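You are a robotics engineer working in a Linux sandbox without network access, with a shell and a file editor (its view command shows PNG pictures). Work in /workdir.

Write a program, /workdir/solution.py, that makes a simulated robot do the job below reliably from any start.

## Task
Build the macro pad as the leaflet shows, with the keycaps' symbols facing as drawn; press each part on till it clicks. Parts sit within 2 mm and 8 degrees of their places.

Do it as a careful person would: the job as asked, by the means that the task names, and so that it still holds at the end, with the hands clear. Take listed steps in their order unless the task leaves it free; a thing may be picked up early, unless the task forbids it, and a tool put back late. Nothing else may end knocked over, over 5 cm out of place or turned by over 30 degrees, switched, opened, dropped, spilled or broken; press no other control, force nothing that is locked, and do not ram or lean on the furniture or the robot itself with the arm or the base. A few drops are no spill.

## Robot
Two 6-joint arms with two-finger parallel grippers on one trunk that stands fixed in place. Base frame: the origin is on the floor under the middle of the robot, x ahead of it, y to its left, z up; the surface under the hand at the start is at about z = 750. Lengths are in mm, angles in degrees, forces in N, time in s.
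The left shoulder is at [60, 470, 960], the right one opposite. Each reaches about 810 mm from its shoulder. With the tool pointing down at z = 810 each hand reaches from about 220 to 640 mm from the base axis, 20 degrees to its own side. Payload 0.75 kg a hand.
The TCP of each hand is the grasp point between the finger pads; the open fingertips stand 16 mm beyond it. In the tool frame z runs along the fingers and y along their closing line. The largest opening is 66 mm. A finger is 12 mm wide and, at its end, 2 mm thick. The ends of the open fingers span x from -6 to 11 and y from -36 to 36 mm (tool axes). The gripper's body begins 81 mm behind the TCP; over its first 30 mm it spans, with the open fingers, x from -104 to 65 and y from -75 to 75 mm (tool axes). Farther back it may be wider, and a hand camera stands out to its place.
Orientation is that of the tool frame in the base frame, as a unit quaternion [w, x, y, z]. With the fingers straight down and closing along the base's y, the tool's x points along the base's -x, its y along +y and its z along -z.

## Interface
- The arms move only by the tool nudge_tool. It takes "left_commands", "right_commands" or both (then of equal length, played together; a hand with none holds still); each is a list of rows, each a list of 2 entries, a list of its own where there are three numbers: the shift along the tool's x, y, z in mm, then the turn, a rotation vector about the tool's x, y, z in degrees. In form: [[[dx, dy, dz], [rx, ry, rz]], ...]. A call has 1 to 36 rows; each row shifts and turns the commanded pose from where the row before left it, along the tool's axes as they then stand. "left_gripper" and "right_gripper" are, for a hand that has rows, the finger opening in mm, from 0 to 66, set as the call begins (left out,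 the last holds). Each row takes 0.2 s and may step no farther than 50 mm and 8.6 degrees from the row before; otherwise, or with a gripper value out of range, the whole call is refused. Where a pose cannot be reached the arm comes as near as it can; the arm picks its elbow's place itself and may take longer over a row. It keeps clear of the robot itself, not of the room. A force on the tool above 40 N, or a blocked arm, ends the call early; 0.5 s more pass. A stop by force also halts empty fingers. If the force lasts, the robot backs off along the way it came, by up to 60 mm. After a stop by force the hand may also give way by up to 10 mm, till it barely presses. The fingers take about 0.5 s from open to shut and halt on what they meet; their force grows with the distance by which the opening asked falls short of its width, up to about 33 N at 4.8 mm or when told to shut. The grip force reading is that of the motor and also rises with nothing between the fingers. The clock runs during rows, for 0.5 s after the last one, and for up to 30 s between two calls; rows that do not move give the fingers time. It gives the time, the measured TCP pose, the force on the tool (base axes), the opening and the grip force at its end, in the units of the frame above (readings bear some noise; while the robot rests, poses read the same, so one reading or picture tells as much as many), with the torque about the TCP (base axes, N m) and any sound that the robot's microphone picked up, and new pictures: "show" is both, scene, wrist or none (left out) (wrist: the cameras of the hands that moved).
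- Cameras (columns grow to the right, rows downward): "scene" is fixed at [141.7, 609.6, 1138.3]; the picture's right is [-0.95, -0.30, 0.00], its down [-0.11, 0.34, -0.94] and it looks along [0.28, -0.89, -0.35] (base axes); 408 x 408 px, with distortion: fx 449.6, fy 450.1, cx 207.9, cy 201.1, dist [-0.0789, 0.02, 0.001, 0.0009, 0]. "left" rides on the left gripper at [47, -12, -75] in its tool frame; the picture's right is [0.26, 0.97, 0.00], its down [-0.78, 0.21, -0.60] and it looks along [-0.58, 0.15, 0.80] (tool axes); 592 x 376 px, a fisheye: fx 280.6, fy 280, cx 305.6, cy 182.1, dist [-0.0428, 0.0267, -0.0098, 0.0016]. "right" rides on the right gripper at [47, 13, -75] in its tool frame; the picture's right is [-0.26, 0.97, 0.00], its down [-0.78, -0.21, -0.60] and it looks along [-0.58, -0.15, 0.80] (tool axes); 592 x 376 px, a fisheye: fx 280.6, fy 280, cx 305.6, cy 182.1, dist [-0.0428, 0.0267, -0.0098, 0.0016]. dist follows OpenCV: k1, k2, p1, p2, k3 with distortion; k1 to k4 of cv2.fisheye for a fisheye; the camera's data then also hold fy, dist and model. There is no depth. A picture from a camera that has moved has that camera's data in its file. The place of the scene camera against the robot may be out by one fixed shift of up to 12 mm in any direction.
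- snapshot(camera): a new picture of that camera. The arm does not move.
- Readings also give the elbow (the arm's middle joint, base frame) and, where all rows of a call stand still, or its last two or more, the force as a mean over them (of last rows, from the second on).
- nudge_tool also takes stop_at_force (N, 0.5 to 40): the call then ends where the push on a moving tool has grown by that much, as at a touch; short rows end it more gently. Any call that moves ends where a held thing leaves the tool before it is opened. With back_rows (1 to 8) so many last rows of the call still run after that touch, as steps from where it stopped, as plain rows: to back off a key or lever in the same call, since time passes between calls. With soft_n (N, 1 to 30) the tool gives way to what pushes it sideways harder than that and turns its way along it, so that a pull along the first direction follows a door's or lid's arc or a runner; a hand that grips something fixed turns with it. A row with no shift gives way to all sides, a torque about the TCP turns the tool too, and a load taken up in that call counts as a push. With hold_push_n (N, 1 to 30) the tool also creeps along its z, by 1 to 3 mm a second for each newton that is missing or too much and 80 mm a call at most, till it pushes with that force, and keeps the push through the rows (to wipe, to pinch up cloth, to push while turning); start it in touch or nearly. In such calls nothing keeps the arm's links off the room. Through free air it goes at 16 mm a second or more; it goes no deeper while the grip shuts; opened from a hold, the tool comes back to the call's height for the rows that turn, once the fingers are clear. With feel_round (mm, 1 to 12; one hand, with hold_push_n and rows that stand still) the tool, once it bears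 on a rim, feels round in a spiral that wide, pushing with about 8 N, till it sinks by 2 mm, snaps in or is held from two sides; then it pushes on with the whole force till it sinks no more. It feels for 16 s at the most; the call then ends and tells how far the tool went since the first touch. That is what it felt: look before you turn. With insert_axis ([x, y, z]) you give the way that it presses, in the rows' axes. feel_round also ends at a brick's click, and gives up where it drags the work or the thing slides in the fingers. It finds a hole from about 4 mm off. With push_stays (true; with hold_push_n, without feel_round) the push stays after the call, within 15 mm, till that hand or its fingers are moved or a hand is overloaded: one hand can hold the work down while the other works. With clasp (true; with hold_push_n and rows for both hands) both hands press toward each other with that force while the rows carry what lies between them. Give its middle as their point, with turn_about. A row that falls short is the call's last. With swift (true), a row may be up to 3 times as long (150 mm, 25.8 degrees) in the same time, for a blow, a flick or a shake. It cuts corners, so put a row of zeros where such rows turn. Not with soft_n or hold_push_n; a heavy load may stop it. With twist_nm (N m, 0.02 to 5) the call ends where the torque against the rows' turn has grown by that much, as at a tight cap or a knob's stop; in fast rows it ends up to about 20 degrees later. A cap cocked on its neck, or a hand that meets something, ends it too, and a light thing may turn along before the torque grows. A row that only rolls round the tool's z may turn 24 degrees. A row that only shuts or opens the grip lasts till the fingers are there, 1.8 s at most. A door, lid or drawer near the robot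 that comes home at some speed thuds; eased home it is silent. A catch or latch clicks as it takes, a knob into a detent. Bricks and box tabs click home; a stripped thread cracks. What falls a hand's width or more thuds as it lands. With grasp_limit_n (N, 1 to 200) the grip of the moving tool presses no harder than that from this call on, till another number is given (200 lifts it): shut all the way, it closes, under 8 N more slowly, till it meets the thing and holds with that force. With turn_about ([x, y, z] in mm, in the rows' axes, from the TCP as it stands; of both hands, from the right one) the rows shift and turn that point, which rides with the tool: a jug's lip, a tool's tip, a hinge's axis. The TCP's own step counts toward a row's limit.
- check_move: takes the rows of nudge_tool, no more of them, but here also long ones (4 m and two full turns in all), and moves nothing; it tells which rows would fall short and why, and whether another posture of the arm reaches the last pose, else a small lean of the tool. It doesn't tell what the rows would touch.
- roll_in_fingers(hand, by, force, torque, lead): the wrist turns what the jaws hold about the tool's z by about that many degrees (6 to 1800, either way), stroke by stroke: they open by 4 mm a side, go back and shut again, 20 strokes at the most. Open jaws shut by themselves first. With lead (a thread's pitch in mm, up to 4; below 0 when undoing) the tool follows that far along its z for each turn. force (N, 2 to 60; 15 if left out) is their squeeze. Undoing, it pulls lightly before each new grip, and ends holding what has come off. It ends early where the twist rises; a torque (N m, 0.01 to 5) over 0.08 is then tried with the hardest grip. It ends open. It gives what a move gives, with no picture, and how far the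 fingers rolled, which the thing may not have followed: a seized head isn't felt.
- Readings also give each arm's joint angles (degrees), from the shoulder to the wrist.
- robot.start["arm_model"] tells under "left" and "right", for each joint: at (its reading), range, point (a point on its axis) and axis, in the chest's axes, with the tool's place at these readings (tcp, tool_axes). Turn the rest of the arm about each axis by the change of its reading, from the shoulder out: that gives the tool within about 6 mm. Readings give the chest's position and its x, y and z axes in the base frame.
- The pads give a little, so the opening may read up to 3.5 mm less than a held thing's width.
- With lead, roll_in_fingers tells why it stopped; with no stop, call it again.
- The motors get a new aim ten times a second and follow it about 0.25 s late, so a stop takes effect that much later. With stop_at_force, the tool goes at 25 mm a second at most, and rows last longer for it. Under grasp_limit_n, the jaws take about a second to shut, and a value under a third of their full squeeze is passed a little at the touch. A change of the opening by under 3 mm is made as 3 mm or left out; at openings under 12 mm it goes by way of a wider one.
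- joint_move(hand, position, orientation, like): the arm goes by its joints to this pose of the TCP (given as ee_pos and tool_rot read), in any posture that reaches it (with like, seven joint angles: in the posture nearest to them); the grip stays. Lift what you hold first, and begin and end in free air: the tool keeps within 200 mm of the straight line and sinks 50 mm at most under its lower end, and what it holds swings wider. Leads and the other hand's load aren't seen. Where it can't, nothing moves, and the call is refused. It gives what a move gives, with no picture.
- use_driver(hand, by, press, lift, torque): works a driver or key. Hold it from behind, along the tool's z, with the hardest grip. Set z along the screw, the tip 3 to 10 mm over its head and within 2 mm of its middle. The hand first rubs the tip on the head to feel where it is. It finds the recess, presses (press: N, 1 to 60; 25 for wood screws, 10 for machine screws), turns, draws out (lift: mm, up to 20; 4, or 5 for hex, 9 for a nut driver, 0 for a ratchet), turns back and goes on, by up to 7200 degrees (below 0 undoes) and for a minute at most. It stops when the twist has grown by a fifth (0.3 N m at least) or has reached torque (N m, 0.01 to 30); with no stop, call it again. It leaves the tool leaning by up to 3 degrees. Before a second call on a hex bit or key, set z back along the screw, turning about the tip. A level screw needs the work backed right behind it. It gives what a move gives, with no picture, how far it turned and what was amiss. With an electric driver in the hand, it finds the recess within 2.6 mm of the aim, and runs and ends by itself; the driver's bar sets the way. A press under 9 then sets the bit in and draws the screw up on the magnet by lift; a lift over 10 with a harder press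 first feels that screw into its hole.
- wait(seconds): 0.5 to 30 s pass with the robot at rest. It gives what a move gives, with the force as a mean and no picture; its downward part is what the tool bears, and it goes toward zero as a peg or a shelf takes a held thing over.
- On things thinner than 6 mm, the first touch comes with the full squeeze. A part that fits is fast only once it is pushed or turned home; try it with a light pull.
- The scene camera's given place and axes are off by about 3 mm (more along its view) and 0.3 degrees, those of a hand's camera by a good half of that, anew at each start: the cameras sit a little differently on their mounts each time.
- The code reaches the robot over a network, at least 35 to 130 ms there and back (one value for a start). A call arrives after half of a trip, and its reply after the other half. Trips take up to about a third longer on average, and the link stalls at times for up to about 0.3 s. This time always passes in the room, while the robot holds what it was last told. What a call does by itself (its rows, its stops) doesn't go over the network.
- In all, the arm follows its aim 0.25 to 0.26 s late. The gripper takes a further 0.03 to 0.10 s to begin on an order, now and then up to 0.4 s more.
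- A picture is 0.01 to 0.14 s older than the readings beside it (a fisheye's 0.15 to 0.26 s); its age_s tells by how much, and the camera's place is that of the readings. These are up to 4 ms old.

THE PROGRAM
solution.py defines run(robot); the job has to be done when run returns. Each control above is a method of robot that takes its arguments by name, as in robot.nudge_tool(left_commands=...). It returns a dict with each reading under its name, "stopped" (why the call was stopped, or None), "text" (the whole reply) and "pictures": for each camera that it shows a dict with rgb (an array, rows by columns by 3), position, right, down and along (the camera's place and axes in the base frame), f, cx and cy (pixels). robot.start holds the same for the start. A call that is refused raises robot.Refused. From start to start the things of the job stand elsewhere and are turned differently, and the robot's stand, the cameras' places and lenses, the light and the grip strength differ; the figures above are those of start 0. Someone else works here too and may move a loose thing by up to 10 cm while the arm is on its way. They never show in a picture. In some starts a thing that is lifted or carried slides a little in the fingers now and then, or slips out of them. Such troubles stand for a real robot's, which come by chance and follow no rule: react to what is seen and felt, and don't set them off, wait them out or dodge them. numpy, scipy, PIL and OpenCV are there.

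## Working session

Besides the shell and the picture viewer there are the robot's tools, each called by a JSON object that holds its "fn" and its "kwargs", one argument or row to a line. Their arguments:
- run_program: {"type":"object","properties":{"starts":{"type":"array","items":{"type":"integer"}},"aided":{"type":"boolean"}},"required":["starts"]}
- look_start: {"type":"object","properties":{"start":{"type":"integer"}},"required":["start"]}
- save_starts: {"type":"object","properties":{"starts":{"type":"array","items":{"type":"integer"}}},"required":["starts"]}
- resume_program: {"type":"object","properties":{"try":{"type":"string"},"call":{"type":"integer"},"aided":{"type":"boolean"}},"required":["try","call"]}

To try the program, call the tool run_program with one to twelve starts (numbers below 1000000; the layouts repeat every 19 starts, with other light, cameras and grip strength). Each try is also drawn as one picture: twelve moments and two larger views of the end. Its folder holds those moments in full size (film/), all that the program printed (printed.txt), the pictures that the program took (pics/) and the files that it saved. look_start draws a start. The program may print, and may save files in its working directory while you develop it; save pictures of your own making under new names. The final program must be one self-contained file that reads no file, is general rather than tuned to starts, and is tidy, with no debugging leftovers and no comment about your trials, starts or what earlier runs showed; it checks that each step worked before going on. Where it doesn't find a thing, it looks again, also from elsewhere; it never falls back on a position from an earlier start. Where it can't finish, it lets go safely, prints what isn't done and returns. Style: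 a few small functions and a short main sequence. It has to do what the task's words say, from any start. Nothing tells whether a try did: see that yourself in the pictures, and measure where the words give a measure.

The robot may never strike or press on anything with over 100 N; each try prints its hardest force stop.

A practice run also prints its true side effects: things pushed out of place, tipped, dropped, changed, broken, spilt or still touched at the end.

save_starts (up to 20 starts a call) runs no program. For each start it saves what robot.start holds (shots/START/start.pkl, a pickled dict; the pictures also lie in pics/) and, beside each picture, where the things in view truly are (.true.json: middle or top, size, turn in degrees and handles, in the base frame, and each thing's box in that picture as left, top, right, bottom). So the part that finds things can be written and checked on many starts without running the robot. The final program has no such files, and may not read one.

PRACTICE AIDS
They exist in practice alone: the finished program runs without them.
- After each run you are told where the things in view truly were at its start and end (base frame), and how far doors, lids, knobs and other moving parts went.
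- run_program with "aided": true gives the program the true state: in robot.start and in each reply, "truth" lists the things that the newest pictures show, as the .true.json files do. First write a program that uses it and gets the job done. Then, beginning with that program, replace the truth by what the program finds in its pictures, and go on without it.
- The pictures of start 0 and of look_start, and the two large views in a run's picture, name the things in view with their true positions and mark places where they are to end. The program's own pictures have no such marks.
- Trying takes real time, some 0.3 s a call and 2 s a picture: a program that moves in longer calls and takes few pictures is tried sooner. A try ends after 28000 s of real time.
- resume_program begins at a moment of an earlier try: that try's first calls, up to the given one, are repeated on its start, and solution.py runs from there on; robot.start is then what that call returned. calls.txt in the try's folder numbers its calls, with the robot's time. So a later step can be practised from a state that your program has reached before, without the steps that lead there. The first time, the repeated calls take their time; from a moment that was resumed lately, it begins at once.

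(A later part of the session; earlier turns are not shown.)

{"fn": "run_program", "kwargs": {
  "starts": [5008,1021,1024,2021,2024,2027,3021,4024]
}}

```text
start 5008: the program ran to its end; ended at 409 s after 244 calls; force stops 0; side effects: none; picture: runs/044_start5008/film.png
truly, at the start (base frame, mm): key switch middle [435.0, 125.0, 768.0], turned -90.0 degrees; key switch middle [435.0, 90.0, 768.0], turned -90.0 degrees; key switch middle [435.0, 55.0, 768.0], turned -90.0 degrees; key switch middle [435.0, 20.0, 768.0], turned -90.0 degrees; key switch middle [375.0, 125.0, 768.0], turned -90.0 degrees; key switch middle [375.0, 90.0, 768.0], turned -90.0 degrees; key switch middle [375.0, 55.0, 768.0], turned -90.0 degrees; key switch middle [375.0, 20.0, 768.0], turned -90.0 degrees; red keycap middle [387.0, -301.0, 764.0], turned -90.0 degrees; orange keycap middle [447.0, -203.0, 764.0], turned -90.0 degrees; yellow keycap middle [327.0, -252.0, 764.0], turned -90.0 degrees; green keycap middle [447.0, -301.0, 764.0], turned -90.0 degrees; teal keycap middle [447.0, -252.0, 764.0], turned -90.0 degrees; blue keycap middle [327.0, -203.0, 764.0], turned -90.0 degrees; purple keycap middle [387.0, -252.0, 764.0], turned -90.0 degrees; white keycap middle [387.0, -203.0, 764.0], turned -90.0 degrees
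truly, at the end (base frame, mm): key switch middle [435.0, 126.0, 768.0], turned -90.0 degrees; key switch middle [435.0, 91.0, 768.0], turned -90.0 degrees; key switch middle [435.0, 56.0, 768.0], turned -90.0 degrees; key switch middle [435.0, 21.0, 768.0], turned -90.0 degrees; key switch middle [375.0, 126.0, 768.0], turned -90.0 degrees; key switch middle [375.0, 91.0, 768.0], turned -90.0 degrees; key switch middle [375.0, 56.0, 768.0], turned -90.0 degrees; key switch middle [375.0, 21.0, 768.0], turned -90.0 degrees; red keycap middle [387.0, -301.0, 764.0], turned -90.0 degrees; orange keycap middle [447.0, -203.0, 764.0], turned -90.0 degrees; yellow keycap middle [327.0, -252.0, 764.0], turned -90.0 degrees; green keycap middle [447.0, -301.0, 764.0], turned -90.0 degrees; teal keycap middle [447.0, -252.0, 764.0], turned -90.0 degrees; blue keycap middle [327.0, -203.0, 764.0], turned -90.0 degrees; purple keycap middle [387.0, -252.0, 764.0], turned -90.0 degrees; white keycap middle [387.0, -203.0, 764.0], turned -90.0 degrees
Trouble: dropped on purpose (step 0)
Not fitted: 0 (step 1)

start 1021: the program ran to its end; ended at 650 s after 440 calls; force stops 0; side effects: pad switch4 is still touched; picture: runs/044_start1021/film.png
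truly, at the start (base frame, mm): key switch middle [435.0, 125.0, 768.0], turned -90.0 degrees; key switch middle [435.0, 90.0, 768.0], turned -90.0 degrees; key switch middle [435.0, 55.0, 768.0], turned -90.0 degrees; key switch middle [435.0, 20.0, 768.0], turned -90.0 degrees; key switch middle [375.0, 125.0, 768.0], turned -90.0 degrees; key switch middle [375.0, 90.0, 768.0], turned -90.0 degrees; key switch middle [375.0, 55.0, 768.0], turned -90.0 degrees; key switch middle [375.0, 20.0, 768.0], turned -90.0 degrees; red keycap middle [387.0, -301.0, 764.0], turned -90.0 degrees; orange keycap middle [447.0, -203.0, 764.0], turned -90.0 degrees; yellow keycap middle [327.0, -252.0, 764.0], turned -90.0 degrees; green keycap middle [447.0, -301.0, 764.0], turned -90.0 degrees; teal keycap middle [447.0, -252.0, 764.0], turned -90.0 degrees; blue keycap middle [327.0, -203.0, 764.0], turned -90.0 degrees; purple keycap middle [387.0, -252.0, 764.0], turned -90.0 degrees; white keycap middle [387.0, -203.0, 764.0], turned -90.0 degrees
truly, at the end (base frame, mm): key switch middle [401.0, -57.0, 777.0], turned 0.0 degrees; key switch middle [435.0, 91.0, 768.0], turned -90.0 degrees; key switch middle [435.0, 56.0, 768.0], turned -90.0 degrees; key switch middle [435.0, 21.0, 768.0], turned -90.0 degrees; key switch middle [357.0, -79.0, 785.0], turned 0.0 degrees; key switch middle [375.0, 91.0, 768.0], turned -90.0 degrees; key switch middle [375.0, 56.0, 768.0], turned -91.0 degrees; key switch middle [375.0, 21.0, 768.0], turned -90.0 degrees; red keycap middle [387.0, -301.0, 764.0], turned -90.0 degrees; orange keycap middle [447.0, -203.0, 764.0], turned -90.0 degrees; yellow keycap middle [327.0, -252.0, 764.0], turned -90.0 degrees; green keycap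 middle [447.0, -301.0, 764.0], turned -90.0 degrees; teal keycap middle [447.0, -252.0, 764.0], turned -90.0 degrees; blue keycap middle [327.0, -203.0, 764.0], turned -90.0 degrees; purple keycap middle [387.0, -252.0, 764.0], turned -90.0 degrees; white keycap middle [387.0, -203.0, 764.0], turned -90.0 degrees
Trouble: dropped on purpose (step 0)
Trouble: dropped on purpose (step 1)
Not fitted: 1 (step 1)

start 1024: the program ran to its end; ended at 652 s after 354 calls; force stops 0; side effects: pad switch4 is still touched; picture: runs/044_start1024/film.png
truly, at the start (base frame, mm): key switch middle [485.0, 176.0, 768.0], turned -90.0 degrees; key switch middle [485.0, 141.0, 768.0], turned -90.0 degrees; key switch middle [485.0, 106.0, 768.0], turned -90.0 degrees; key switch middle [485.0, 71.0, 768.0], turned -90.0 degrees; key switch middle [425.0, 176.0, 768.0], turned -90.0 degrees; key switch middle [425.0, 141.0, 768.0], turned -90.0 degrees; key switch middle [425.0, 106.0, 768.0], turned -90.0 degrees; key switch middle [425.0, 71.0, 768.0], turned -90.0 degrees; red keycap middle [437.0, -251.0, 764.0], turned -90.0 degrees; orange keycap middle [497.0, -153.0, 764.0], turned -90.0 degrees; yellow keycap middle [377.0, -202.0, 764.0], turned -90.0 degrees; green keycap middle [497.0, -251.0, 764.0], turned -90.0 degrees; teal keycap middle [497.0, -202.0, 764.0], turned -90.0 degrees; blue keycap middle [377.0, -153.0, 764.0], turned -90.0 degrees; purple keycap middle [437.0, -202.0, 764.0], turned -90.0 degrees; white keycap middle [437.0, -153.0, 764.0], turned -90.0 degrees
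truly, at the end (base frame, mm): key switch middle [451.0, -45.0, 777.0], turned 0.0 degrees; key switch middle [485.0, 141.0, 768.0], turned -90.0 degrees; key switch middle [486.0, 106.0, 768.0], turned -86.0 degrees; key switch middle [485.0, 70.0, 768.0], turned -92.0 degrees; key switch middle [348.0, 70.0, 838.0], turned 11.0 degrees; key switch middle [425.0, 141.0, 768.0], turned -90.0 degrees; key switch middle [424.0, 106.0, 768.0], turned -87.0 degrees; key switch middle [425.0, 71.0, 768.0], turned -90.0 degrees; red keycap middle [437.0, -251.0, 764.0], turned -90.0 degrees; orange keycap middle [497.0, -153.0, 764.0], turned -90.0 degrees; yellow keycap middle [377.0, -202.0, 764.0], turned -90.0 degrees; green keycap middle [497.0, -251.0, 764.0], turned -90.0 degrees; teal keycap middle [497.0, -202.0, 764.0], turned -90.0 degrees; blue keycap middle [377.0, -153.0, 764.0], turned -90.0 degrees; purple keycap middle [437.0, -202.0, 764.0], turned -90.0 degrees; white keycap middle [437.0, -153.0, 764.0], turned -90.0 degrees
Trouble: dropped on purpose (step 0)
Trouble: dropped on purpose (step 1)
Not fitted: 1 (step 1)

start 2021: the program ran to its end; ended at 367 s after 224 calls; force stops 0; side effects: none; picture: runs/044_start2021/film.png
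truly, at the start (base frame, mm): key switch middle [435.0, 225.0, 768.0], turned -90.0 degrees; key switch middle [435.0, 190.0, 768.0], turned -90.0 degrees; key switch middle [435.0, 155.0, 768.0], turned -90.0 degrees; key switch middle [435.0, 120.0, 768.0], turned -90.0 degrees; key switch middle [375.0, 225.0, 768.0], turned -90.0 degrees; key switch middle [375.0, 190.0, 768.0], turned -90.0 degrees; key switch middle [375.0, 155.0, 768.0], turned -90.0 degrees; key switch middle [375.0, 120.0, 768.0], turned -90.0 degrees; red keycap middle [387.0, -201.0, 764.0], turned -90.0 degrees; orange keycap middle [447.0, -103.0, 764.0], turned -90.0 degrees; yellow keycap middle [327.0, -152.0, 764.0], turned -90.0 degrees; green keycap middle [447.0, -201.0, 764.0], turned -90.0 degrees; teal keycap middle [447.0, -152.0, 764.0], turned -90.0 degrees; blue keycap middle [327.0, -103.0, 764.0], turned -90.0 degrees; purple keycap middle [387.0, -152.0, 764.0], turned -90.0 degrees; white keycap middle [387.0, -103.0, 764.0], turned -90.0 degrees
truly, at the end (base frame, mm): key switch middle [356.0, 45.0, 777.0], turned -90.0 degrees; key switch middle [435.0, 190.0, 768.0], turned -90.0 degrees; key switch middle [435.0, 155.0, 768.0], turned -90.0 degrees; key switch middle [435.0, 120.0, 768.0], turned -90.0 degrees; key switch middle [375.0, 225.0, 768.0], turned -90.0 degrees; key switch middle [375.0, 190.0, 768.0], turned -90.0 degrees; key switch middle [375.0, 155.0, 768.0], turned -90.0 degrees; key switch middle [375.0, 120.0, 768.0], turned -90.0 degrees; red keycap middle [387.0, -201.0, 764.0], turned -90.0 degrees; orange keycap middle [447.0, -103.0, 764.0], turned -90.0 degrees; yellow keycap middle [327.0, -152.0, 764.0], turned -90.0 degrees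; green keycap middle [447.0, -201.0, 764.0], turned -90.0 degrees; teal keycap middle [447.0, -152.0, 764.0], turned -90.0 degrees; blue keycap middle [356.0, 45.0, 787.0], turned -92.0 degrees; purple keycap middle [387.0, -152.0, 764.0], turned -90.0 degrees; white keycap middle [387.0, -103.0, 764.0], turned -90.0 degrees
Trouble: dropped on purpose (step 1)
Not fitted: 0 (step 2)

start 2024: the program ran to its end; ended at 287 s after 201 calls; force stops 0; side effects: none; picture: runs/044_start2024/film.png
truly, at the start (base frame, mm): key switch middle [585.0, 175.0, 768.0], turned -90.0 degrees; key switch middle [585.0, 140.0, 768.0], turned -90.0 degrees; key switch middle [585.0, 105.0, 768.0], turned -90.0 degrees; key switch middle [585.0, 70.0, 768.0], turned -90.0 degrees; key switch middle [525.0, 175.0, 768.0], turned -90.0 degrees; key switch middle [525.0, 140.0, 768.0], turned -90.0 degrees; key switch middle [525.0, 105.0, 768.0], turned -90.0 degrees; key switch middle [525.0, 70.0, 768.0], turned -90.0 degrees; red keycap middle [537.0, -251.0, 764.0], turned -90.0 degrees; orange keycap middle [597.0, -153.0, 764.0], turned -90.0 degrees; yellow keycap middle [477.0, -202.0, 764.0], turned -90.0 degrees; green keycap middle [597.0, -251.0, 764.0], turned -90.0 degrees; teal keycap middle [597.0, -202.0, 764.0], turned -90.0 degrees; blue keycap middle [477.0, -153.0, 764.0], turned -90.0 degrees; purple keycap middle [537.0, -202.0, 764.0], turned -90.0 degrees; white keycap middle [537.0, -153.0, 764.0], turned -90.0 degrees
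truly, at the end (base frame, mm): key switch middle [437.0, 22.0, 777.0], turned -90.0 degrees; key switch middle [515.0, 151.0, 768.0], turned -90.0 degrees; key switch middle [515.0, 116.0, 768.0], turned -90.0 degrees; key switch middle [515.0, 81.0, 768.0], turned -90.0 degrees; key switch middle [455.0, 186.0, 768.0], turned -90.0 degrees; key switch middle [455.0, 151.0, 768.0], turned -90.0 degrees; key switch middle [455.0, 116.0, 768.0], turned -90.0 degrees; key switch middle [455.0, 81.0, 768.0], turned -90.0 degrees; red keycap middle [468.0, -241.0, 764.0], turned -90.0 degrees; orange keycap middle [527.0, -143.0, 764.0], turned -90.0 degrees; yellow keycap middle [407.0, -192.0, 764.0], turned -90.0 degrees; green keycap middle [528.0, -240.0, 764.0], turned -90.0 degrees; teal keycap middle [437.0, 22.0, 787.0], turned -90.0 degrees; blue keycap middle [407.0, -143.0, 764.0], turned -90.0 degrees; purple keycap middle [468.0, -192.0, 764.0], turned -90.0 degrees; white keycap middle [467.0, -143.0, 764.0], turned -90.0 degrees
Trouble: dropped on purpose (step 1)
Not fitted: 0 (step 2)

start 2027: the program ran to its end; ended at 593 s after 357 calls; force stops 0; side effects: none; picture: runs/044_start2027/film.png
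truly, at the start (base frame, mm): key switch middle [585.0, 125.0, 768.0], turned -90.0 degrees; key switch middle [585.0, 90.0, 768.0], turned -90.0 degrees; key switch middle [585.0, 55.0, 768.0], turned -90.0 degrees; key switch middle [585.0, 20.0, 768.0], turned -90.0 degrees; key switch middle [525.0, 125.0, 768.0], turned -90.0 degrees; key switch middle [525.0, 90.0, 768.0], turned -90.0 degrees; key switch middle [525.0, 55.0, 768.0], turned -90.0 degrees; key switch middle [525.0, 20.0, 768.0], turned -90.0 degrees; red keycap middle [537.0, -301.0, 764.0], turned -90.0 degrees; orange keycap middle [597.0, -203.0, 764.0], turned -90.0 degrees; yellow keycap middle [477.0, -252.0, 764.0], turned -90.0 degrees; green keycap middle [597.0, -301.0, 764.0], turned -90.0 degrees; teal keycap middle [597.0, -252.0, 764.0], turned -90.0 degrees; blue keycap middle [477.0, -203.0, 764.0], turned -90.0 degrees; purple keycap middle [537.0, -252.0, 764.0], turned -90.0 degrees; white keycap middle [537.0, -203.0, 764.0], turned -90.0 degrees
truly, at the end (base frame, mm): key switch middle [480.0, -15.0, 777.0], turned -89.0 degrees; key switch middle [513.0, 151.0, 768.0], turned -90.0 degrees; key switch middle [513.0, 116.0, 768.0], turned -90.0 degrees; key switch middle [514.0, 82.0, 768.0], turned -90.0 degrees; key switch middle [453.0, 186.0, 768.0], turned -90.0 degrees; key switch middle [453.0, 151.0, 768.0], turned -89.0 degrees; key switch middle [453.0, 116.0, 768.0], turned -89.0 degrees; key switch middle [454.0, 81.0, 768.0], turned -90.0 degrees; red keycap middle [470.0, -240.0, 764.0], turned -89.0 degrees; orange keycap middle [529.0, -142.0, 764.0], turned -90.0 degrees; yellow keycap middle [480.0, -15.0, 787.0], turned -92.0 degrees; green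 keycap middle [531.0, -240.0, 764.0], turned -89.0 degrees; teal keycap middle [530.0, -191.0, 764.0], turned -89.0 degrees; blue keycap middle [407.0, -143.0, 764.0], turned -90.0 degrees; purple keycap middle [469.0, -191.0, 764.0], turned -89.0 degrees; white keycap middle [468.0, -142.0, 764.0], turned -89.0 degrees
Trouble: dropped on purpose (step 1)
Not fitted: 0 (step 2)

start 3021: the program ran to its end; ended at 155 s after 96 calls; force stops 0; side effects: none; picture: runs/044_start3021/film.png
truly, at the start (base frame, mm): key switch middle [435.0, 125.0, 768.0], turned -90.0 degrees; key switch middle [435.0, 90.0, 768.0], turned -90.0 degrees; key switch middle [435.0, 55.0, 768.0], turned -90.0 degrees; key switch middle [435.0, 20.0, 768.0], turned -90.0 degrees; key switch middle [375.0, 125.0, 768.0], turned -90.0 degrees; key switch middle [375.0, 90.0, 768.0], turned -90.0 degrees; key switch middle [375.0, 55.0, 768.0], turned -90.0 degrees; key switch middle [375.0, 20.0, 768.0], turned -90.0 degrees; red keycap middle [387.0, -301.0, 764.0], turned -90.0 degrees; orange keycap middle [447.0, -203.0, 764.0], turned -90.0 degrees; yellow keycap middle [327.0, -252.0, 764.0], turned -90.0 degrees; green keycap middle [447.0, -301.0, 764.0], turned -90.0 degrees; teal keycap middle [447.0, -252.0, 764.0], turned -90.0 degrees; blue keycap middle [327.0, -203.0, 764.0], turned -90.0 degrees; purple keycap middle [387.0, -252.0, 764.0], turned -90.0 degrees; white keycap middle [387.0, -203.0, 764.0], turned -90.0 degrees
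truly, at the end (base frame, mm): key switch middle [435.0, 125.0, 768.0], turned -90.0 degrees; key switch middle [435.0, 90.0, 768.0], turned -90.0 degrees; key switch middle [435.0, 55.0, 768.0], turned -90.0 degrees; key switch middle [435.0, 20.0, 768.0], turned -90.0 degrees; key switch middle [375.0, 125.0, 768.0], turned -90.0 degrees; key switch middle [375.0, 90.0, 768.0], turned -90.0 degrees; key switch middle [375.0, 55.0, 768.0], turned -90.0 degrees; key switch middle [375.0, 20.0, 768.0], turned -90.0 degrees; red keycap middle [387.0, -301.0, 764.0], turned -90.0 degrees; orange keycap middle [447.0, -203.0, 764.0], turned -90.0 degrees; yellow keycap middle [327.0, -252.0, 764.0], turned -90.0 degrees; green keycap middle [447.0, -301.0, 764.0], turned -90.0 degrees; teal keycap middle [447.0, -252.0, 764.0], turned -90.0 degrees; blue keycap middle [327.0, -203.0, 764.0], turned -90.0 degrees; purple keycap middle [387.0, -252.0, 764.0], turned -90.0 degrees; white keycap middle [387.0, -203.0, 764.0], turned -90.0 degrees
Trouble: dropped on purpose (step 0)
Not fitted: 0 (step 1)

start 4024: the program ran to its end; ended at 398 s after 237 calls; force stops 0; side effects: none; picture: runs/044_start4024/film.png
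truly, at the start (base frame, mm): key switch middle [535.0, 226.0, 768.0], turned -90.0 degrees; key switch middle [535.0, 191.0, 768.0], turned -90.0 degrees; key switch middle [535.0, 156.0, 768.0], turned -90.0 degrees; key switch middle [535.0, 121.0, 768.0], turned -90.0 degrees; key switch middle [475.0, 226.0, 768.0], turned -90.0 degrees; key switch middle [475.0, 191.0, 768.0], turned -90.0 degrees; key switch middle [475.0, 156.0, 768.0], turned -90.0 degrees; key switch middle [475.0, 121.0, 768.0], turned -90.0 degrees; red keycap middle [487.0, -201.0, 764.0], turned -90.0 degrees; orange keycap middle [547.0, -103.0, 764.0], turned -90.0 degrees; yellow keycap middle [427.0, -152.0, 764.0], turned -90.0 degrees; green keycap middle [547.0, -201.0, 764.0], turned -90.0 degrees; teal keycap middle [547.0, -152.0, 764.0], turned -90.0 degrees; blue keycap middle [427.0, -103.0, 764.0], turned -90.0 degrees; purple keycap middle [487.0, -152.0, 764.0], turned -90.0 degrees; white keycap middle [487.0, -103.0, 764.0], turned -90.0 degrees
truly, at the end (base frame, mm): key switch middle [505.0, 200.0, 768.0], turned -90.0 degrees; key switch middle [505.0, 165.0, 768.0], turned -90.0 degrees; key switch middle [504.0, 130.0, 768.0], turned -90.0 degrees; key switch middle [504.0, 95.0, 768.0], turned -90.0 degrees; key switch middle [445.0, 201.0, 768.0], turned -91.0 degrees; key switch middle [444.0, 166.0, 768.0], turned -91.0 degrees; key switch middle [444.0, 131.0, 768.0], turned -91.0 degrees; key switch middle [444.0, 96.0, 768.0], turned -90.0 degrees; red keycap middle [453.0, -226.0, 764.0], turned -90.0 degrees; orange keycap middle [514.0, -128.0, 764.0], turned -90.0 degrees; yellow keycap middle [393.0, -176.0, 764.0], turned -91.0 degrees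; green keycap middle [514.0, -226.0, 764.0], turned -90.0 degrees; teal keycap middle [514.0, -177.0, 764.0], turned -90.0 degrees; blue keycap middle [394.0, -127.0, 764.0], turned -90.0 degrees; purple keycap middle [454.0, -177.0, 764.0], turned -91.0 degrees; white keycap middle [454.0, -128.0, 764.0], turned -90.0 degrees
Trouble: dropped on purpose (step 0)
Not fitted: 0 (step 1)
```

```bash
cd /workdir; cat main.py dev.py > solution.py
```

```text
(no output)
```

{"fn": "run_program", "kwargs": {
  "starts": [107,108,109,110,111,112,113,114,115,116,117,118]
}}

```text
start 107: the program ran to its end; ended at 1120 s after 913 calls; force stops 0; side effects: none; picture: runs/045_start107/film.png
truly, at the start (base frame, mm): key switch middle [485.0, 225.0, 768.0], turned -90.0 degrees; key switch middle [485.0, 190.0, 768.0], turned -90.0 degrees; key switch middle [485.0, 155.0, 768.0], turned -90.0 degrees; key switch middle [485.0, 120.0, 768.0], turned -90.0 degrees; key switch middle [425.0, 225.0, 768.0], turned -90.0 degrees; key switch middle [425.0, 190.0, 768.0], turned -90.0 degrees; key switch middle [425.0, 155.0, 768.0], turned -90.0 degrees; key switch middle [425.0, 120.0, 768.0], turned -90.0 degrees; red keycap middle [437.0, -201.0, 764.0], turned -90.0 degrees; orange keycap middle [497.0, -103.0, 764.0], turned -90.0 degrees; yellow keycap middle [377.0, -152.0, 764.0], turned -90.0 degrees; green keycap middle [497.0, -201.0, 764.0], turned -90.0 degrees; teal keycap middle [497.0, -152.0, 764.0], turned -90.0 degrees; blue keycap middle [377.0, -103.0, 764.0], turned -90.0 degrees; purple keycap middle [437.0, -152.0, 764.0], turned -90.0 degrees; white keycap middle [437.0, -103.0, 764.0], turned -90.0 degrees
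truly, at the end (base frame, mm): key switch middle [439.0, 58.0, 777.0], turned -88.0 degrees; key switch middle [396.0, 57.0, 777.0], turned -89.0 degrees; key switch middle [440.0, 1.0, 777.0], turned -89.0 degrees; key switch middle [397.0, 0.0, 777.0], turned -89.0 degrees; red keycap middle [439.0, 58.0, 787.0], turned -90.0 degrees; orange keycap middle [440.0, 39.0, 787.0], turned -88.0 degrees; yellow keycap middle [440.0, 20.0, 787.0], turned -89.0 degrees; green keycap middle [440.0, 1.0, 787.0], turned -88.0 degrees; teal keycap middle [396.0, 57.0, 787.0], turned -91.0 degrees; blue keycap middle [397.0, 38.0, 787.0], turned -89.0 degrees; purple keycap middle [397.0, 19.0, 787.0], turned -92.0 degrees; white keycap middle [397.0, 0.0, 787.0], turned -87.0 degrees; large knob middle [406.0, -42.0, 786.0], turned -91.0 degrees; small knob middle [457.0, -41.0, 786.0], turned -95.0 degrees; small display middle [476.0, 30.0, 779.0], turned -92.0 degrees; microfibre cloth middle [432.0, 498.0, 753.0], its own corners [[329.0, 605.0, 753.0], [323.0, 401.0, 753.0], [529.0, 394.0, 753.0], [535.0, 599.0, 754.0]], 100% lying open
The macro pad is built. (step 19)

start 108: the program ran to its end; ended at 1390 s after 1110 calls; force stops 0; side effects: none; picture: runs/045_start108/film.png
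truly, at the start (base frame, mm): key switch middle [585.0, 125.0, 768.0], turned -90.0 degrees; key switch middle [585.0, 90.0, 768.0], turned -90.0 degrees; key switch middle [585.0, 55.0, 768.0], turned -90.0 degrees; key switch middle [585.0, 20.0, 768.0], turned -90.0 degrees; key switch middle [525.0, 125.0, 768.0], turned -90.0 degrees; key switch middle [525.0, 90.0, 768.0], turned -90.0 degrees; key switch middle [525.0, 55.0, 768.0], turned -90.0 degrees; key switch middle [525.0, 20.0, 768.0], turned -90.0 degrees; red keycap middle [537.0, -301.0, 764.0], turned -90.0 degrees; orange keycap middle [597.0, -203.0, 764.0], turned -90.0 degrees; yellow keycap middle [477.0, -252.0, 764.0], turned -90.0 degrees; green keycap middle [597.0, -301.0, 764.0], turned -90.0 degrees; teal keycap middle [597.0, -252.0, 764.0], turned -90.0 degrees; blue keycap middle [477.0, -203.0, 764.0], turned -90.0 degrees; purple keycap middle [537.0, -252.0, 764.0], turned -90.0 degrees; white keycap middle [537.0, -203.0, 764.0], turned -90.0 degrees
truly, at the end (base frame, mm): key switch middle [534.0, -47.0, 777.0], turned -88.0 degrees; key switch middle [536.0, -85.0, 777.0], turned -88.0 degrees; key switch middle [491.0, -49.0, 777.0], turned -87.0 degrees; key switch middle [493.0, -87.0, 777.0], turned -88.0 degrees; key switch middle [535.0, -66.0, 777.0], turned -88.0 degrees; key switch middle [536.0, -104.0, 777.0], turned -88.0 degrees; key switch middle [492.0, -68.0, 777.0], turned -87.0 degrees; key switch middle [493.0, -106.0, 777.0], turned -88.0 degrees; red keycap middle [534.0, -47.0, 787.0], turned -89.0 degrees; orange keycap middle [535.0, -66.0, 787.0], turned -88.0 degrees; yellow keycap middle [536.0, -85.0, 787.0], turned -88.0 degrees; green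 keycap middle [536.0, -104.0, 787.0], turned -89.0 degrees; teal keycap middle [491.0, -49.0, 787.0], turned -92.0 degrees; blue keycap middle [492.0, -68.0, 787.0], turned -89.0 degrees; purple keycap middle [493.0, -87.0, 787.0], turned -87.0 degrees; white keycap middle [493.0, -106.0, 787.0], turned -86.0 degrees
The macro pad is built. (step 19)

start 109: the program ran to its end; ended at 1195 s after 983 calls; force stops 0; side effects: none; picture: runs/045_start109/film.png
truly, at the start (base frame, mm): key switch middle [435.0, 125.0, 768.0], turned -90.0 degrees; key switch middle [435.0, 90.0, 768.0], turned -90.0 degrees; key switch middle [435.0, 55.0, 768.0], turned -90.0 degrees; key switch middle [435.0, 20.0, 768.0], turned -90.0 degrees; key switch middle [375.0, 125.0, 768.0], turned -90.0 degrees; key switch middle [375.0, 90.0, 768.0], turned -90.0 degrees; key switch middle [375.0, 55.0, 768.0], turned -90.0 degrees; key switch middle [375.0, 20.0, 768.0], turned -90.0 degrees; red keycap middle [387.0, -301.0, 764.0], turned -90.0 degrees; orange keycap middle [447.0, -203.0, 764.0], turned -90.0 degrees; yellow keycap middle [327.0, -252.0, 764.0], turned -90.0 degrees; green keycap middle [447.0, -301.0, 764.0], turned -90.0 degrees; teal keycap middle [447.0, -252.0, 764.0], turned -90.0 degrees; blue keycap middle [327.0, -203.0, 764.0], turned -90.0 degrees; purple keycap middle [387.0, -252.0, 764.0], turned -90.0 degrees; white keycap middle [387.0, -203.0, 764.0], turned -90.0 degrees
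truly, at the end (base frame, mm): key switch middle [399.0, -81.0, 777.0], turned -91.0 degrees; key switch middle [357.0, -42.0, 777.0], turned -91.0 degrees; key switch middle [356.0, -80.0, 777.0], turned -92.0 degrees; key switch middle [398.0, -100.0, 777.0], turned -91.0 degrees; key switch middle [356.0, -61.0, 777.0], turned -91.0 degrees; key switch middle [355.0, -99.0, 777.0], turned -91.0 degrees; red keycap middle [400.0, -43.0, 787.0], turned -93.0 degrees; orange keycap middle [399.0, -62.0, 787.0], turned -92.0 degrees; yellow keycap middle [399.0, -81.0, 787.0], turned -92.0 degrees; green keycap middle [398.0, -100.0, 787.0], turned -91.0 degrees; teal keycap middle [357.0, -42.0, 787.0], turned -91.0 degrees; blue keycap middle [356.0, -61.0, 787.0], turned -91.0 degrees; purple keycap middle [356.0, -80.0, 787.0], turned -91.0 degrees; white keycap middle [355.0, -99.0, 787.0], turned -91.0 degrees; large knob middle [362.0, -141.0, 786.0], turned -93.0 degrees; small knob middle [413.0, -142.0, 786.0], turned -93.0 degrees
Trouble: the display did not click (step 16)
The macro pad is built. (step 19)

start 110: the program ran to its end; ended at 1460 s after 1144 calls; force stops 0; side effects: none; picture: runs/045_start110/film.png
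truly, at the start (base frame, mm): key switch middle [535.0, 225.0, 768.0], turned -90.0 degrees; key switch middle [535.0, 190.0, 768.0], turned -90.0 degrees; key switch middle [535.0, 155.0, 768.0], turned -90.0 degrees; key switch middle [535.0, 120.0, 768.0], turned -90.0 degrees; key switch middle [475.0, 225.0, 768.0], turned -90.0 degrees; key switch middle [475.0, 190.0, 768.0], turned -90.0 degrees; key switch middle [475.0, 155.0, 768.0], turned -90.0 degrees; key switch middle [475.0, 120.0, 768.0], turned -90.0 degrees; red keycap middle [487.0, -201.0, 764.0], turned -90.0 degrees; orange keycap middle [547.0, -103.0, 764.0], turned -90.0 degrees; yellow keycap middle [427.0, -152.0, 764.0], turned -90.0 degrees; green keycap middle [547.0, -201.0, 764.0], turned -90.0 degrees; teal keycap middle [547.0, -152.0, 764.0], turned -90.0 degrees; blue keycap middle [427.0, -103.0, 764.0], turned -90.0 degrees; purple keycap middle [487.0, -152.0, 764.0], turned -90.0 degrees; white keycap middle [487.0, -103.0, 764.0], turned -90.0 degrees
truly, at the end (base frame, mm): key switch middle [487.0, 61.0, 777.0], turned -88.0 degrees; key switch middle [488.0, 23.0, 777.0], turned -88.0 degrees; key switch middle [444.0, 60.0, 777.0], turned -87.0 degrees; key switch middle [445.0, 21.0, 777.0], turned -89.0 degrees; key switch middle [488.0, 42.0, 777.0], turned -88.0 degrees; key switch middle [489.0, 4.0, 777.0], turned -88.0 degrees; key switch middle [445.0, 40.0, 777.0], turned -88.0 degrees; key switch middle [446.0, 2.0, 777.0], turned -87.0 degrees; red keycap middle [487.0, 61.0, 787.0], turned -90.0 degrees; orange keycap middle [488.0, 42.0, 787.0], turned -90.0 degrees; yellow keycap middle [488.0, 23.0, 787.0], turned -90.0 degrees; green keycap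 middle [489.0, 4.0, 787.0], turned -89.0 degrees; teal keycap middle [444.0, 60.0, 787.0], turned -91.0 degrees; blue keycap middle [445.0, 40.0, 787.0], turned -88.0 degrees; purple keycap middle [445.0, 21.0, 787.0], turned -89.0 degrees; white keycap middle [446.0, 2.0, 787.0], turned -87.0 degrees
Trouble: the switch did not click (step 2)
Trouble: the pad is not where it was (step 18)
The macro pad is built. (step 19)

start 111: the program ran to its end; ended at 1253 s after 987 calls; force stops 0; side effects: none; picture: runs/045_start111/film.png
truly, at the start (base frame, mm): key switch middle [435.0, 275.0, 768.0], turned -90.0 degrees; key switch middle [435.0, 240.0, 768.0], turned -90.0 degrees; key switch middle [435.0, 205.0, 768.0], turned -90.0 degrees; key switch middle [435.0, 170.0, 768.0], turned -90.0 degrees; key switch middle [375.0, 275.0, 768.0], turned -90.0 degrees; key switch middle [375.0, 240.0, 768.0], turned -90.0 degrees; key switch middle [375.0, 205.0, 768.0], turned -90.0 degrees; key switch middle [375.0, 170.0, 768.0], turned -90.0 degrees; red keycap middle [387.0, -151.0, 764.0], turned -90.0 degrees; orange keycap middle [447.0, -53.0, 764.0], turned -90.0 degrees; yellow keycap middle [327.0, -102.0, 764.0], turned -90.0 degrees; green keycap middle [447.0, -151.0, 764.0], turned -90.0 degrees; teal keycap middle [447.0, -102.0, 764.0], turned -90.0 degrees; blue keycap middle [327.0, -53.0, 764.0], turned -90.0 degrees; purple keycap middle [387.0, -102.0, 764.0], turned -90.0 degrees; white keycap middle [387.0, -53.0, 764.0], turned -90.0 degrees
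truly, at the end (base frame, mm): key switch middle [389.0, 47.0, 777.0], turned -87.0 degrees; key switch middle [346.0, 45.0, 777.0], turned -86.0 degrees; red keycap middle [386.0, 104.0, 787.0], turned -88.0 degrees; orange keycap middle [387.0, 85.0, 787.0], turned -87.0 degrees; yellow keycap middle [388.0, 66.0, 787.0], turned -87.0 degrees; green keycap middle [389.0, 47.0, 787.0], turned -88.0 degrees; teal keycap middle [343.0, 102.0, 787.0], turned -88.0 degrees; blue keycap middle [344.0, 83.0, 787.0], turned -88.0 degrees; purple keycap middle [345.0, 64.0, 787.0], turned -87.0 degrees; white keycap middle [346.0, 45.0, 787.0], turned -88.0 degrees; large knob middle [357.0, 4.0, 786.0], turned -89.0 degrees; small knob middle [408.0, 7.0, 786.0], turned -87.0 degrees; small display middle [423.0, 78.0, 779.0], turned -87.0 degrees; microfibre cloth middle [382.0, 548.0, 753.0], its own corners [[279.0, 655.0, 753.0], [273.0, 451.0, 753.0], [479.0, 444.0, 753.0], [485.0, 649.0, 754.0]], 100% lying open; grey project board middle [367.0, 55.0, 761.0], turned -90.0 degrees; macro pad case middle [383.0, 52.0, 774.0], turned -87.0 degrees
The macro pad is built. (step 19)

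start 112: the program ran to its end; ended at 1495 s after 1255 calls; force stops 0; side effects: none; picture: runs/045_start112/film.png
truly, at the start (base frame, mm): key switch middle [485.0, 176.0, 768.0], turned -90.0 degrees; key switch middle [485.0, 141.0, 768.0], turned -90.0 degrees; key switch middle [485.0, 106.0, 768.0], turned -90.0 degrees; key switch middle [485.0, 71.0, 768.0], turned -90.0 degrees; key switch middle [425.0, 176.0, 768.0], turned -90.0 degrees; key switch middle [425.0, 141.0, 768.0], turned -90.0 degrees; key switch middle [425.0, 106.0, 768.0], turned -90.0 degrees; key switch middle [425.0, 71.0, 768.0], turned -90.0 degrees; red keycap middle [437.0, -251.0, 764.0], turned -90.0 degrees; orange keycap middle [497.0, -153.0, 764.0], turned -90.0 degrees; yellow keycap middle [377.0, -202.0, 764.0], turned -90.0 degrees; green keycap middle [497.0, -251.0, 764.0], turned -90.0 degrees; teal keycap middle [497.0, -202.0, 764.0], turned -90.0 degrees; blue keycap middle [377.0, -153.0, 764.0], turned -90.0 degrees; purple keycap middle [437.0, -202.0, 764.0], turned -90.0 degrees; white keycap middle [437.0, -153.0, 764.0], turned -90.0 degrees
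truly, at the end (base frame, mm): key switch middle [448.0, -46.0, 777.0], turned -89.0 degrees; key switch middle [405.0, -47.0, 777.0], turned -89.0 degrees; red keycap middle [447.0, 11.0, 787.0], turned -91.0 degrees; orange keycap middle [447.0, -8.0, 787.0], turned -90.0 degrees; yellow keycap middle [448.0, -27.0, 787.0], turned -90.0 degrees; green keycap middle [448.0, -46.0, 787.0], turned -89.0 degrees; teal keycap middle [404.0, 10.0, 787.0], turned -89.0 degrees; blue keycap middle [404.0, -9.0, 787.0], turned -91.0 degrees; purple keycap middle [405.0, -28.0, 787.0], turned -91.0 degrees; white keycap middle [405.0, -47.0, 787.0], turned -91.0 degrees; large knob middle [413.0, -89.0, 786.0], turned -90.0 degrees; small knob middle [464.0, -88.0, 786.0], turned -91.0 degrees; small display middle [484.0, -17.0, 779.0], turned -89.0 degrees; microfibre cloth middle [432.0, 448.0, 753.0], its own corners [[329.0, 555.0, 753.0], [323.0, 351.0, 753.0], [529.0, 344.0, 753.0], [535.0, 549.0, 754.0]], 100% lying open; grey felt coaster middle [630.0, 380.0, 752.0], turned -90.0 degrees; macro pad case middle [442.0, -41.0, 774.0], turned -89.0 degrees
Trouble: the red keycap did not click (step 11)
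The macro pad is built. (step 19)

start 113: the program ran to its end; ended at 1318 s after 1196 calls; force stops 0; side effects: none; picture: runs/045_start113/film.png
truly, at the start (base frame, mm): key switch middle [385.0, 176.0, 768.0], turned -90.0 degrees; key switch middle [385.0, 141.0, 768.0], turned -90.0 degrees; key switch middle [385.0, 106.0, 768.0], turned -90.0 degrees; key switch middle [385.0, 71.0, 768.0], turned -90.0 degrees; key switch middle [325.0, 176.0, 768.0], turned -90.0 degrees; key switch middle [325.0, 141.0, 768.0], turned -90.0 degrees; key switch middle [325.0, 106.0, 768.0], turned -90.0 degrees; key switch middle [325.0, 71.0, 768.0], turned -90.0 degrees; red keycap middle [337.0, -251.0, 764.0], turned -90.0 degrees; orange keycap middle [397.0, -153.0, 764.0], turned -90.0 degrees; yellow keycap middle [277.0, -202.0, 764.0], turned -90.0 degrees; green keycap middle [397.0, -251.0, 764.0], turned -90.0 degrees; teal keycap middle [397.0, -202.0, 764.0], turned -90.0 degrees; blue keycap middle [277.0, -153.0, 764.0], turned -90.0 degrees; purple keycap middle [337.0, -202.0, 764.0], turned -90.0 degrees; white keycap middle [337.0, -153.0, 764.0], turned -90.0 degrees
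truly, at the end (base frame, mm): key switch middle [349.0, -47.0, 777.0], turned -90.0 degrees; key switch middle [306.0, -46.0, 777.0], turned -90.0 degrees; red keycap middle [349.0, 11.0, 787.0], turned -92.0 degrees; orange keycap middle [349.0, -8.0, 787.0], turned -91.0 degrees; yellow keycap middle [349.0, -27.0, 787.0], turned -90.0 degrees; green keycap middle [349.0, -47.0, 787.0], turned -90.0 degrees; teal keycap middle [306.0, 11.0, 787.0], turned -91.0 degrees; blue keycap middle [306.0, -8.0, 787.0], turned -89.0 degrees; purple keycap middle [306.0, -27.0, 787.0], turned -90.0 degrees; white keycap middle [306.0, -46.0, 787.0], turned -92.0 degrees; large knob middle [314.0, -88.0, 786.0], turned -91.0 degrees; small knob middle [365.0, -88.0, 786.0], turned -90.0 degrees; small display middle [385.0, -18.0, 779.0], turned -92.0 degrees; microfibre cloth middle [332.0, 448.0, 753.0], its own corners [[229.0, 555.0, 753.0], [223.0, 351.0, 753.0], [429.0, 344.0, 753.0], [435.0, 549.0, 754.0]], 100% lying open; grey felt coaster middle [530.0, 380.0, 752.0], turned -90.0 degrees; macro pad case middle [343.0, -41.0, 774.0], turned -90.0 degrees
The macro pad is built. (step 19)

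start 114: the program ran to its end; ended at 1521 s after 1238 calls; force stops 0; side effects: none; picture: runs/045_start114/film.png
truly, at the start (base frame, mm): key switch middle [435.0, 125.0, 768.0], turned -90.0 degrees; key switch middle [435.0, 90.0, 768.0], turned -90.0 degrees; key switch middle [435.0, 55.0, 768.0], turned -90.0 degrees; key switch middle [435.0, 20.0, 768.0], turned -90.0 degrees; key switch middle [375.0, 125.0, 768.0], turned -90.0 degrees; key switch middle [375.0, 90.0, 768.0], turned -90.0 degrees; key switch middle [375.0, 55.0, 768.0], turned -90.0 degrees; key switch middle [375.0, 20.0, 768.0], turned -90.0 degrees; red keycap middle [387.0, -301.0, 764.0], turned -90.0 degrees; orange keycap middle [447.0, -203.0, 764.0], turned -90.0 degrees; yellow keycap middle [327.0, -252.0, 764.0], turned -90.0 degrees; green keycap middle [447.0, -301.0, 764.0], turned -90.0 degrees; teal keycap middle [447.0, -252.0, 764.0], turned -90.0 degrees; blue keycap middle [327.0, -203.0, 764.0], turned -90.0 degrees; purple keycap middle [387.0, -252.0, 764.0], turned -90.0 degrees; white keycap middle [387.0, -203.0, 764.0], turned -90.0 degrees
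truly, at the end (base frame, mm): key switch middle [396.0, -45.0, 777.0], turned -89.0 degrees; key switch middle [397.0, -83.0, 777.0], turned 1.0 degrees; key switch middle [353.0, -46.0, 777.0], turned -89.0 degrees; key switch middle [354.0, -84.0, 777.0], turned -89.0 degrees; key switch middle [397.0, -102.0, 777.0], turned -89.0 degrees; key switch middle [353.0, -65.0, 777.0], turned -89.0 degrees; key switch middle [354.0, -103.0, 777.0], turned -88.0 degrees; red keycap middle [396.0, -45.0, 787.0], turned -91.0 degrees; orange keycap middle [396.0, -64.0, 787.0], turned -90.0 degrees; yellow keycap middle [397.0, -83.0, 787.0], turned -91.0 degrees; green keycap middle [397.0, -102.0, 787.0], turned -91.0 degrees; teal keycap middle [353.0, -46.0, 787.0], turned -90.0 degrees; blue keycap middle [353.0, -65.0, 787.0], turned -90.0 degrees; purple keycap middle [354.0, -84.0, 787.0], turned -88.0 degrees; white keycap middle [354.0, -103.0, 787.0], turned -91.0 degrees; large knob middle [363.0, -145.0, 786.0], turned -92.0 degrees
Trouble: the switch did not click (step 0)
Trouble: a move was stopped (stopped in row 7 (left hand): the held thing left the tool; the commanded pose is now the measured one) (step 2)
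The macro pad is built. (step 19)

start 115: the program ran to its end; ended at 1321 s after 1059 calls; force stops 0; side effects: none; picture: runs/045_start115/film.png
truly, at the start (base frame, mm): key switch middle [585.0, 175.0, 768.0], turned -90.0 degrees; key switch middle [585.0, 140.0, 768.0], turned -90.0 degrees; key switch middle [585.0, 105.0, 768.0], turned -90.0 degrees; key switch middle [585.0, 70.0, 768.0], turned -90.0 degrees; key switch middle [525.0, 175.0, 768.0], turned -90.0 degrees; key switch middle [525.0, 140.0, 768.0], turned -90.0 degrees; key switch middle [525.0, 105.0, 768.0], turned -90.0 degrees; key switch middle [525.0, 70.0, 768.0], turned -90.0 degrees; red keycap middle [537.0, -251.0, 764.0], turned -90.0 degrees; orange keycap middle [597.0, -153.0, 764.0], turned -90.0 degrees; yellow keycap middle [477.0, -202.0, 764.0], turned -90.0 degrees; green keycap middle [597.0, -251.0, 764.0], turned -90.0 degrees; teal keycap middle [597.0, -202.0, 764.0], turned -90.0 degrees; blue keycap middle [477.0, -153.0, 764.0], turned -90.0 degrees; purple keycap middle [537.0, -202.0, 764.0], turned -90.0 degrees; white keycap middle [537.0, -153.0, 764.0], turned -90.0 degrees
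truly, at the end (base frame, mm): key switch middle [537.0, 14.0, 777.0], turned -91.0 degrees; key switch middle [536.0, -24.0, 777.0], turned -91.0 degrees; key switch middle [494.0, 15.0, 777.0], turned -91.0 degrees; key switch middle [493.0, -23.0, 777.0], turned -91.0 degrees; key switch middle [537.0, -5.0, 777.0], turned -91.0 degrees; key switch middle [536.0, -43.0, 777.0], turned -91.0 degrees; key switch middle [494.0, -4.0, 777.0], turned -91.0 degrees; key switch middle [493.0, -42.0, 777.0], turned -91.0 degrees; red keycap middle [537.0, 14.0, 787.0], turned -92.0 degrees; orange keycap middle [537.0, -5.0, 787.0], turned -91.0 degrees; yellow keycap middle [536.0, -24.0, 787.0], turned -92.0 degrees; green keycap middle [536.0, -43.0, 787.0], turned -92.0 degrees; teal keycap middle [494.0, 15.0, 787.0], turned -95.0 degrees; blue keycap middle [494.0, -4.0, 787.0], turned -93.0 degrees; purple keycap middle [493.0, -23.0, 787.0], turned -91.0 degrees; white keycap middle [493.0, -42.0, 787.0], turned -92.0 degrees
Trouble: the switch did not click (step 5)
The macro pad is built. (step 19)

start 116: the program ran to its end; ended at 1438 s after 1091 calls; force stops 0; side effects: none; picture: runs/045_start116/film.png
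truly, at the start (base frame, mm): key switch middle [535.0, 125.0, 768.0], turned -90.0 degrees; key switch middle [535.0, 90.0, 768.0], turned -90.0 degrees; key switch middle [535.0, 55.0, 768.0], turned -90.0 degrees; key switch middle [535.0, 20.0, 768.0], turned -90.0 degrees; key switch middle [475.0, 125.0, 768.0], turned -90.0 degrees; key switch middle [475.0, 90.0, 768.0], turned -90.0 degrees; key switch middle [475.0, 55.0, 768.0], turned -90.0 degrees; key switch middle [475.0, 20.0, 768.0], turned -90.0 degrees; red keycap middle [487.0, -301.0, 764.0], turned -90.0 degrees; orange keycap middle [547.0, -203.0, 764.0], turned -90.0 degrees; yellow keycap middle [427.0, -252.0, 764.0], turned -90.0 degrees; green keycap middle [547.0, -301.0, 764.0], turned -90.0 degrees; teal keycap middle [547.0, -252.0, 764.0], turned -90.0 degrees; blue keycap middle [427.0, -203.0, 764.0], turned -90.0 degrees; purple keycap middle [487.0, -252.0, 764.0], turned -90.0 degrees; white keycap middle [487.0, -203.0, 764.0], turned -90.0 degrees
truly, at the end (base frame, mm): key switch middle [483.0, -50.0, 777.0], turned -91.0 degrees; key switch middle [483.0, -89.0, 777.0], turned -91.0 degrees; key switch middle [440.0, -50.0, 777.0], turned -91.0 degrees; key switch middle [440.0, -88.0, 777.0], turned -90.0 degrees; key switch middle [483.0, -69.0, 777.0], turned -90.0 degrees; key switch middle [482.0, -108.0, 777.0], turned -91.0 degrees; key switch middle [440.0, -69.0, 777.0], turned -90.0 degrees; key switch middle [439.0, -107.0, 777.0], turned -90.0 degrees; red keycap middle [483.0, -50.0, 787.0], turned -93.0 degrees; orange keycap middle [483.0, -69.0, 787.0], turned -92.0 degrees; yellow keycap middle [483.0, -89.0, 787.0], turned -91.0 degrees; green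 keycap middle [482.0, -108.0, 787.0], turned -91.0 degrees; teal keycap middle [440.0, -50.0, 787.0], turned -93.0 degrees; blue keycap middle [440.0, -69.0, 787.0], turned -92.0 degrees; purple keycap middle [440.0, -88.0, 787.0], turned -91.0 degrees; white keycap middle [439.0, -107.0, 787.0], turned -93.0 degrees
Trouble: the switch did not click (step 2)
Trouble: the large knob is not where it was (step 18)
The macro pad is built. (step 19)

start 117: the program ran to its end; ended at 1563 s after 1277 calls; force stops 0; side effects: none; picture: runs/045_start117/film.png
truly, at the start (base frame, mm): key switch middle [485.0, 75.0, 768.0], turned -90.0 degrees; key switch middle [485.0, 40.0, 768.0], turned -90.0 degrees; key switch middle [485.0, 5.0, 768.0], turned -90.0 degrees; key switch middle [485.0, -30.0, 768.0], turned -90.0 degrees; key switch middle [425.0, 75.0, 768.0], turned -90.0 degrees; key switch middle [425.0, 40.0, 768.0], turned -90.0 degrees; key switch middle [425.0, 5.0, 768.0], turned -90.0 degrees; key switch middle [425.0, -30.0, 768.0], turned -90.0 degrees; red keycap middle [437.0, -351.0, 764.0], turned -90.0 degrees; orange keycap middle [497.0, -253.0, 764.0], turned -90.0 degrees; yellow keycap middle [377.0, -302.0, 764.0], turned -90.0 degrees; green keycap middle [497.0, -351.0, 764.0], turned -90.0 degrees; teal keycap middle [497.0, -302.0, 764.0], turned -90.0 degrees; blue keycap middle [377.0, -253.0, 764.0], turned -90.0 degrees; purple keycap middle [437.0, -302.0, 764.0], turned -90.0 degrees; white keycap middle [437.0, -253.0, 764.0], turned -90.0 degrees
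truly, at the end (base frame, mm): key switch middle [440.0, -90.0, 777.0], turned -88.0 degrees; key switch middle [441.0, -128.0, 777.0], turned -88.0 degrees; key switch middle [397.0, -92.0, 777.0], turned -87.0 degrees; key switch middle [398.0, -130.0, 777.0], turned -89.0 degrees; key switch middle [440.0, -109.0, 777.0], turned -178.0 degrees; key switch middle [442.0, -147.0, 777.0], turned -88.0 degrees; key switch middle [398.0, -111.0, 777.0], turned -88.0 degrees; key switch middle [399.0, -149.0, 777.0], turned -88.0 degrees; red keycap middle [440.0, -90.0, 787.0], turned -88.0 degrees; orange keycap middle [440.0, -109.0, 787.0], turned -89.0 degrees; yellow keycap middle [441.0, -128.0, 787.0], turned -89.0 degrees; green keycap middle [442.0, -147.0, 787.0], turned -87.0 degrees; teal keycap middle [397.0, -92.0, 787.0], turned -92.0 degrees; blue keycap middle [398.0, -111.0, 787.0], turned -91.0 degrees; purple keycap middle [398.0, -130.0, 787.0], turned -89.0 degrees; white keycap middle [399.0, -149.0, 787.0], turned -88.0 degrees
Trouble: a move was stopped (stopped in row 7 (right hand): the held thing left the tool; the commanded pose is now the measured one) (step 1)
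Trouble: the switch did not click (step 2)
The macro pad is built. (step 19)

start 118: the program ran to its end; ended at 1455 s after 1103 calls; force stops 0; side effects: none; picture: runs/045_start118/film.png
truly, at the start (base frame, mm): key switch middle [535.0, 125.0, 768.0], turned -90.0 degrees; key switch middle [535.0, 90.0, 768.0], turned -90.0 degrees; key switch middle [535.0, 55.0, 768.0], turned -90.0 degrees; key switch middle [535.0, 20.0, 768.0], turned -90.0 degrees; key switch middle [475.0, 125.0, 768.0], turned -90.0 degrees; key switch middle [475.0, 90.0, 768.0], turned -90.0 degrees; key switch middle [475.0, 55.0, 768.0], turned -90.0 degrees; key switch middle [475.0, 20.0, 768.0], turned -90.0 degrees; red keycap middle [487.0, -301.0, 764.0], turned -90.0 degrees; orange keycap middle [547.0, -203.0, 764.0], turned -90.0 degrees; yellow keycap middle [427.0, -252.0, 764.0], turned -90.0 degrees; green keycap middle [547.0, -301.0, 764.0], turned -90.0 degrees; teal keycap middle [547.0, -252.0, 764.0], turned -90.0 degrees; blue keycap middle [427.0, -203.0, 764.0], turned -90.0 degrees; purple keycap middle [487.0, -252.0, 764.0], turned -90.0 degrees; white keycap middle [487.0, -203.0, 764.0], turned -90.0 degrees
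truly, at the end (base frame, mm): key switch middle [490.0, -32.0, 777.0], turned -91.0 degrees; key switch middle [489.0, -70.0, 777.0], turned -91.0 degrees; key switch middle [447.0, -31.0, 777.0], turned -91.0 degrees; key switch middle [446.0, -69.0, 777.0], turned -90.0 degrees; key switch middle [490.0, -51.0, 777.0], turned -93.0 degrees; key switch middle [489.0, -89.0, 777.0], turned -91.0 degrees; key switch middle [447.0, -50.0, 777.0], turned -90.0 degrees; key switch middle [446.0, -88.0, 777.0], turned -91.0 degrees; red keycap middle [490.0, -32.0, 787.0], turned -90.0 degrees; orange keycap middle [490.0, -51.0, 787.0], turned -93.0 degrees; yellow keycap middle [489.0, -70.0, 787.0], turned -92.0 degrees; green keycap middle [489.0, -89.0, 787.0], turned -91.0 degrees; teal keycap middle [447.0, -31.0, 787.0], turned -90.0 degrees; blue keycap middle [447.0, -50.0, 787.0], turned -91.0 degrees; purple keycap middle [446.0, -69.0, 787.0], turned -93.0 degrees; white keycap middle [446.0, -88.0, 787.0], turned -90.0 degrees
Trouble: a move was stopped (stopped in row 9 (left hand): the held thing left the tool; the commanded pose is now the measured one) (step 6)
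The macro pad is built. (step 19)
```

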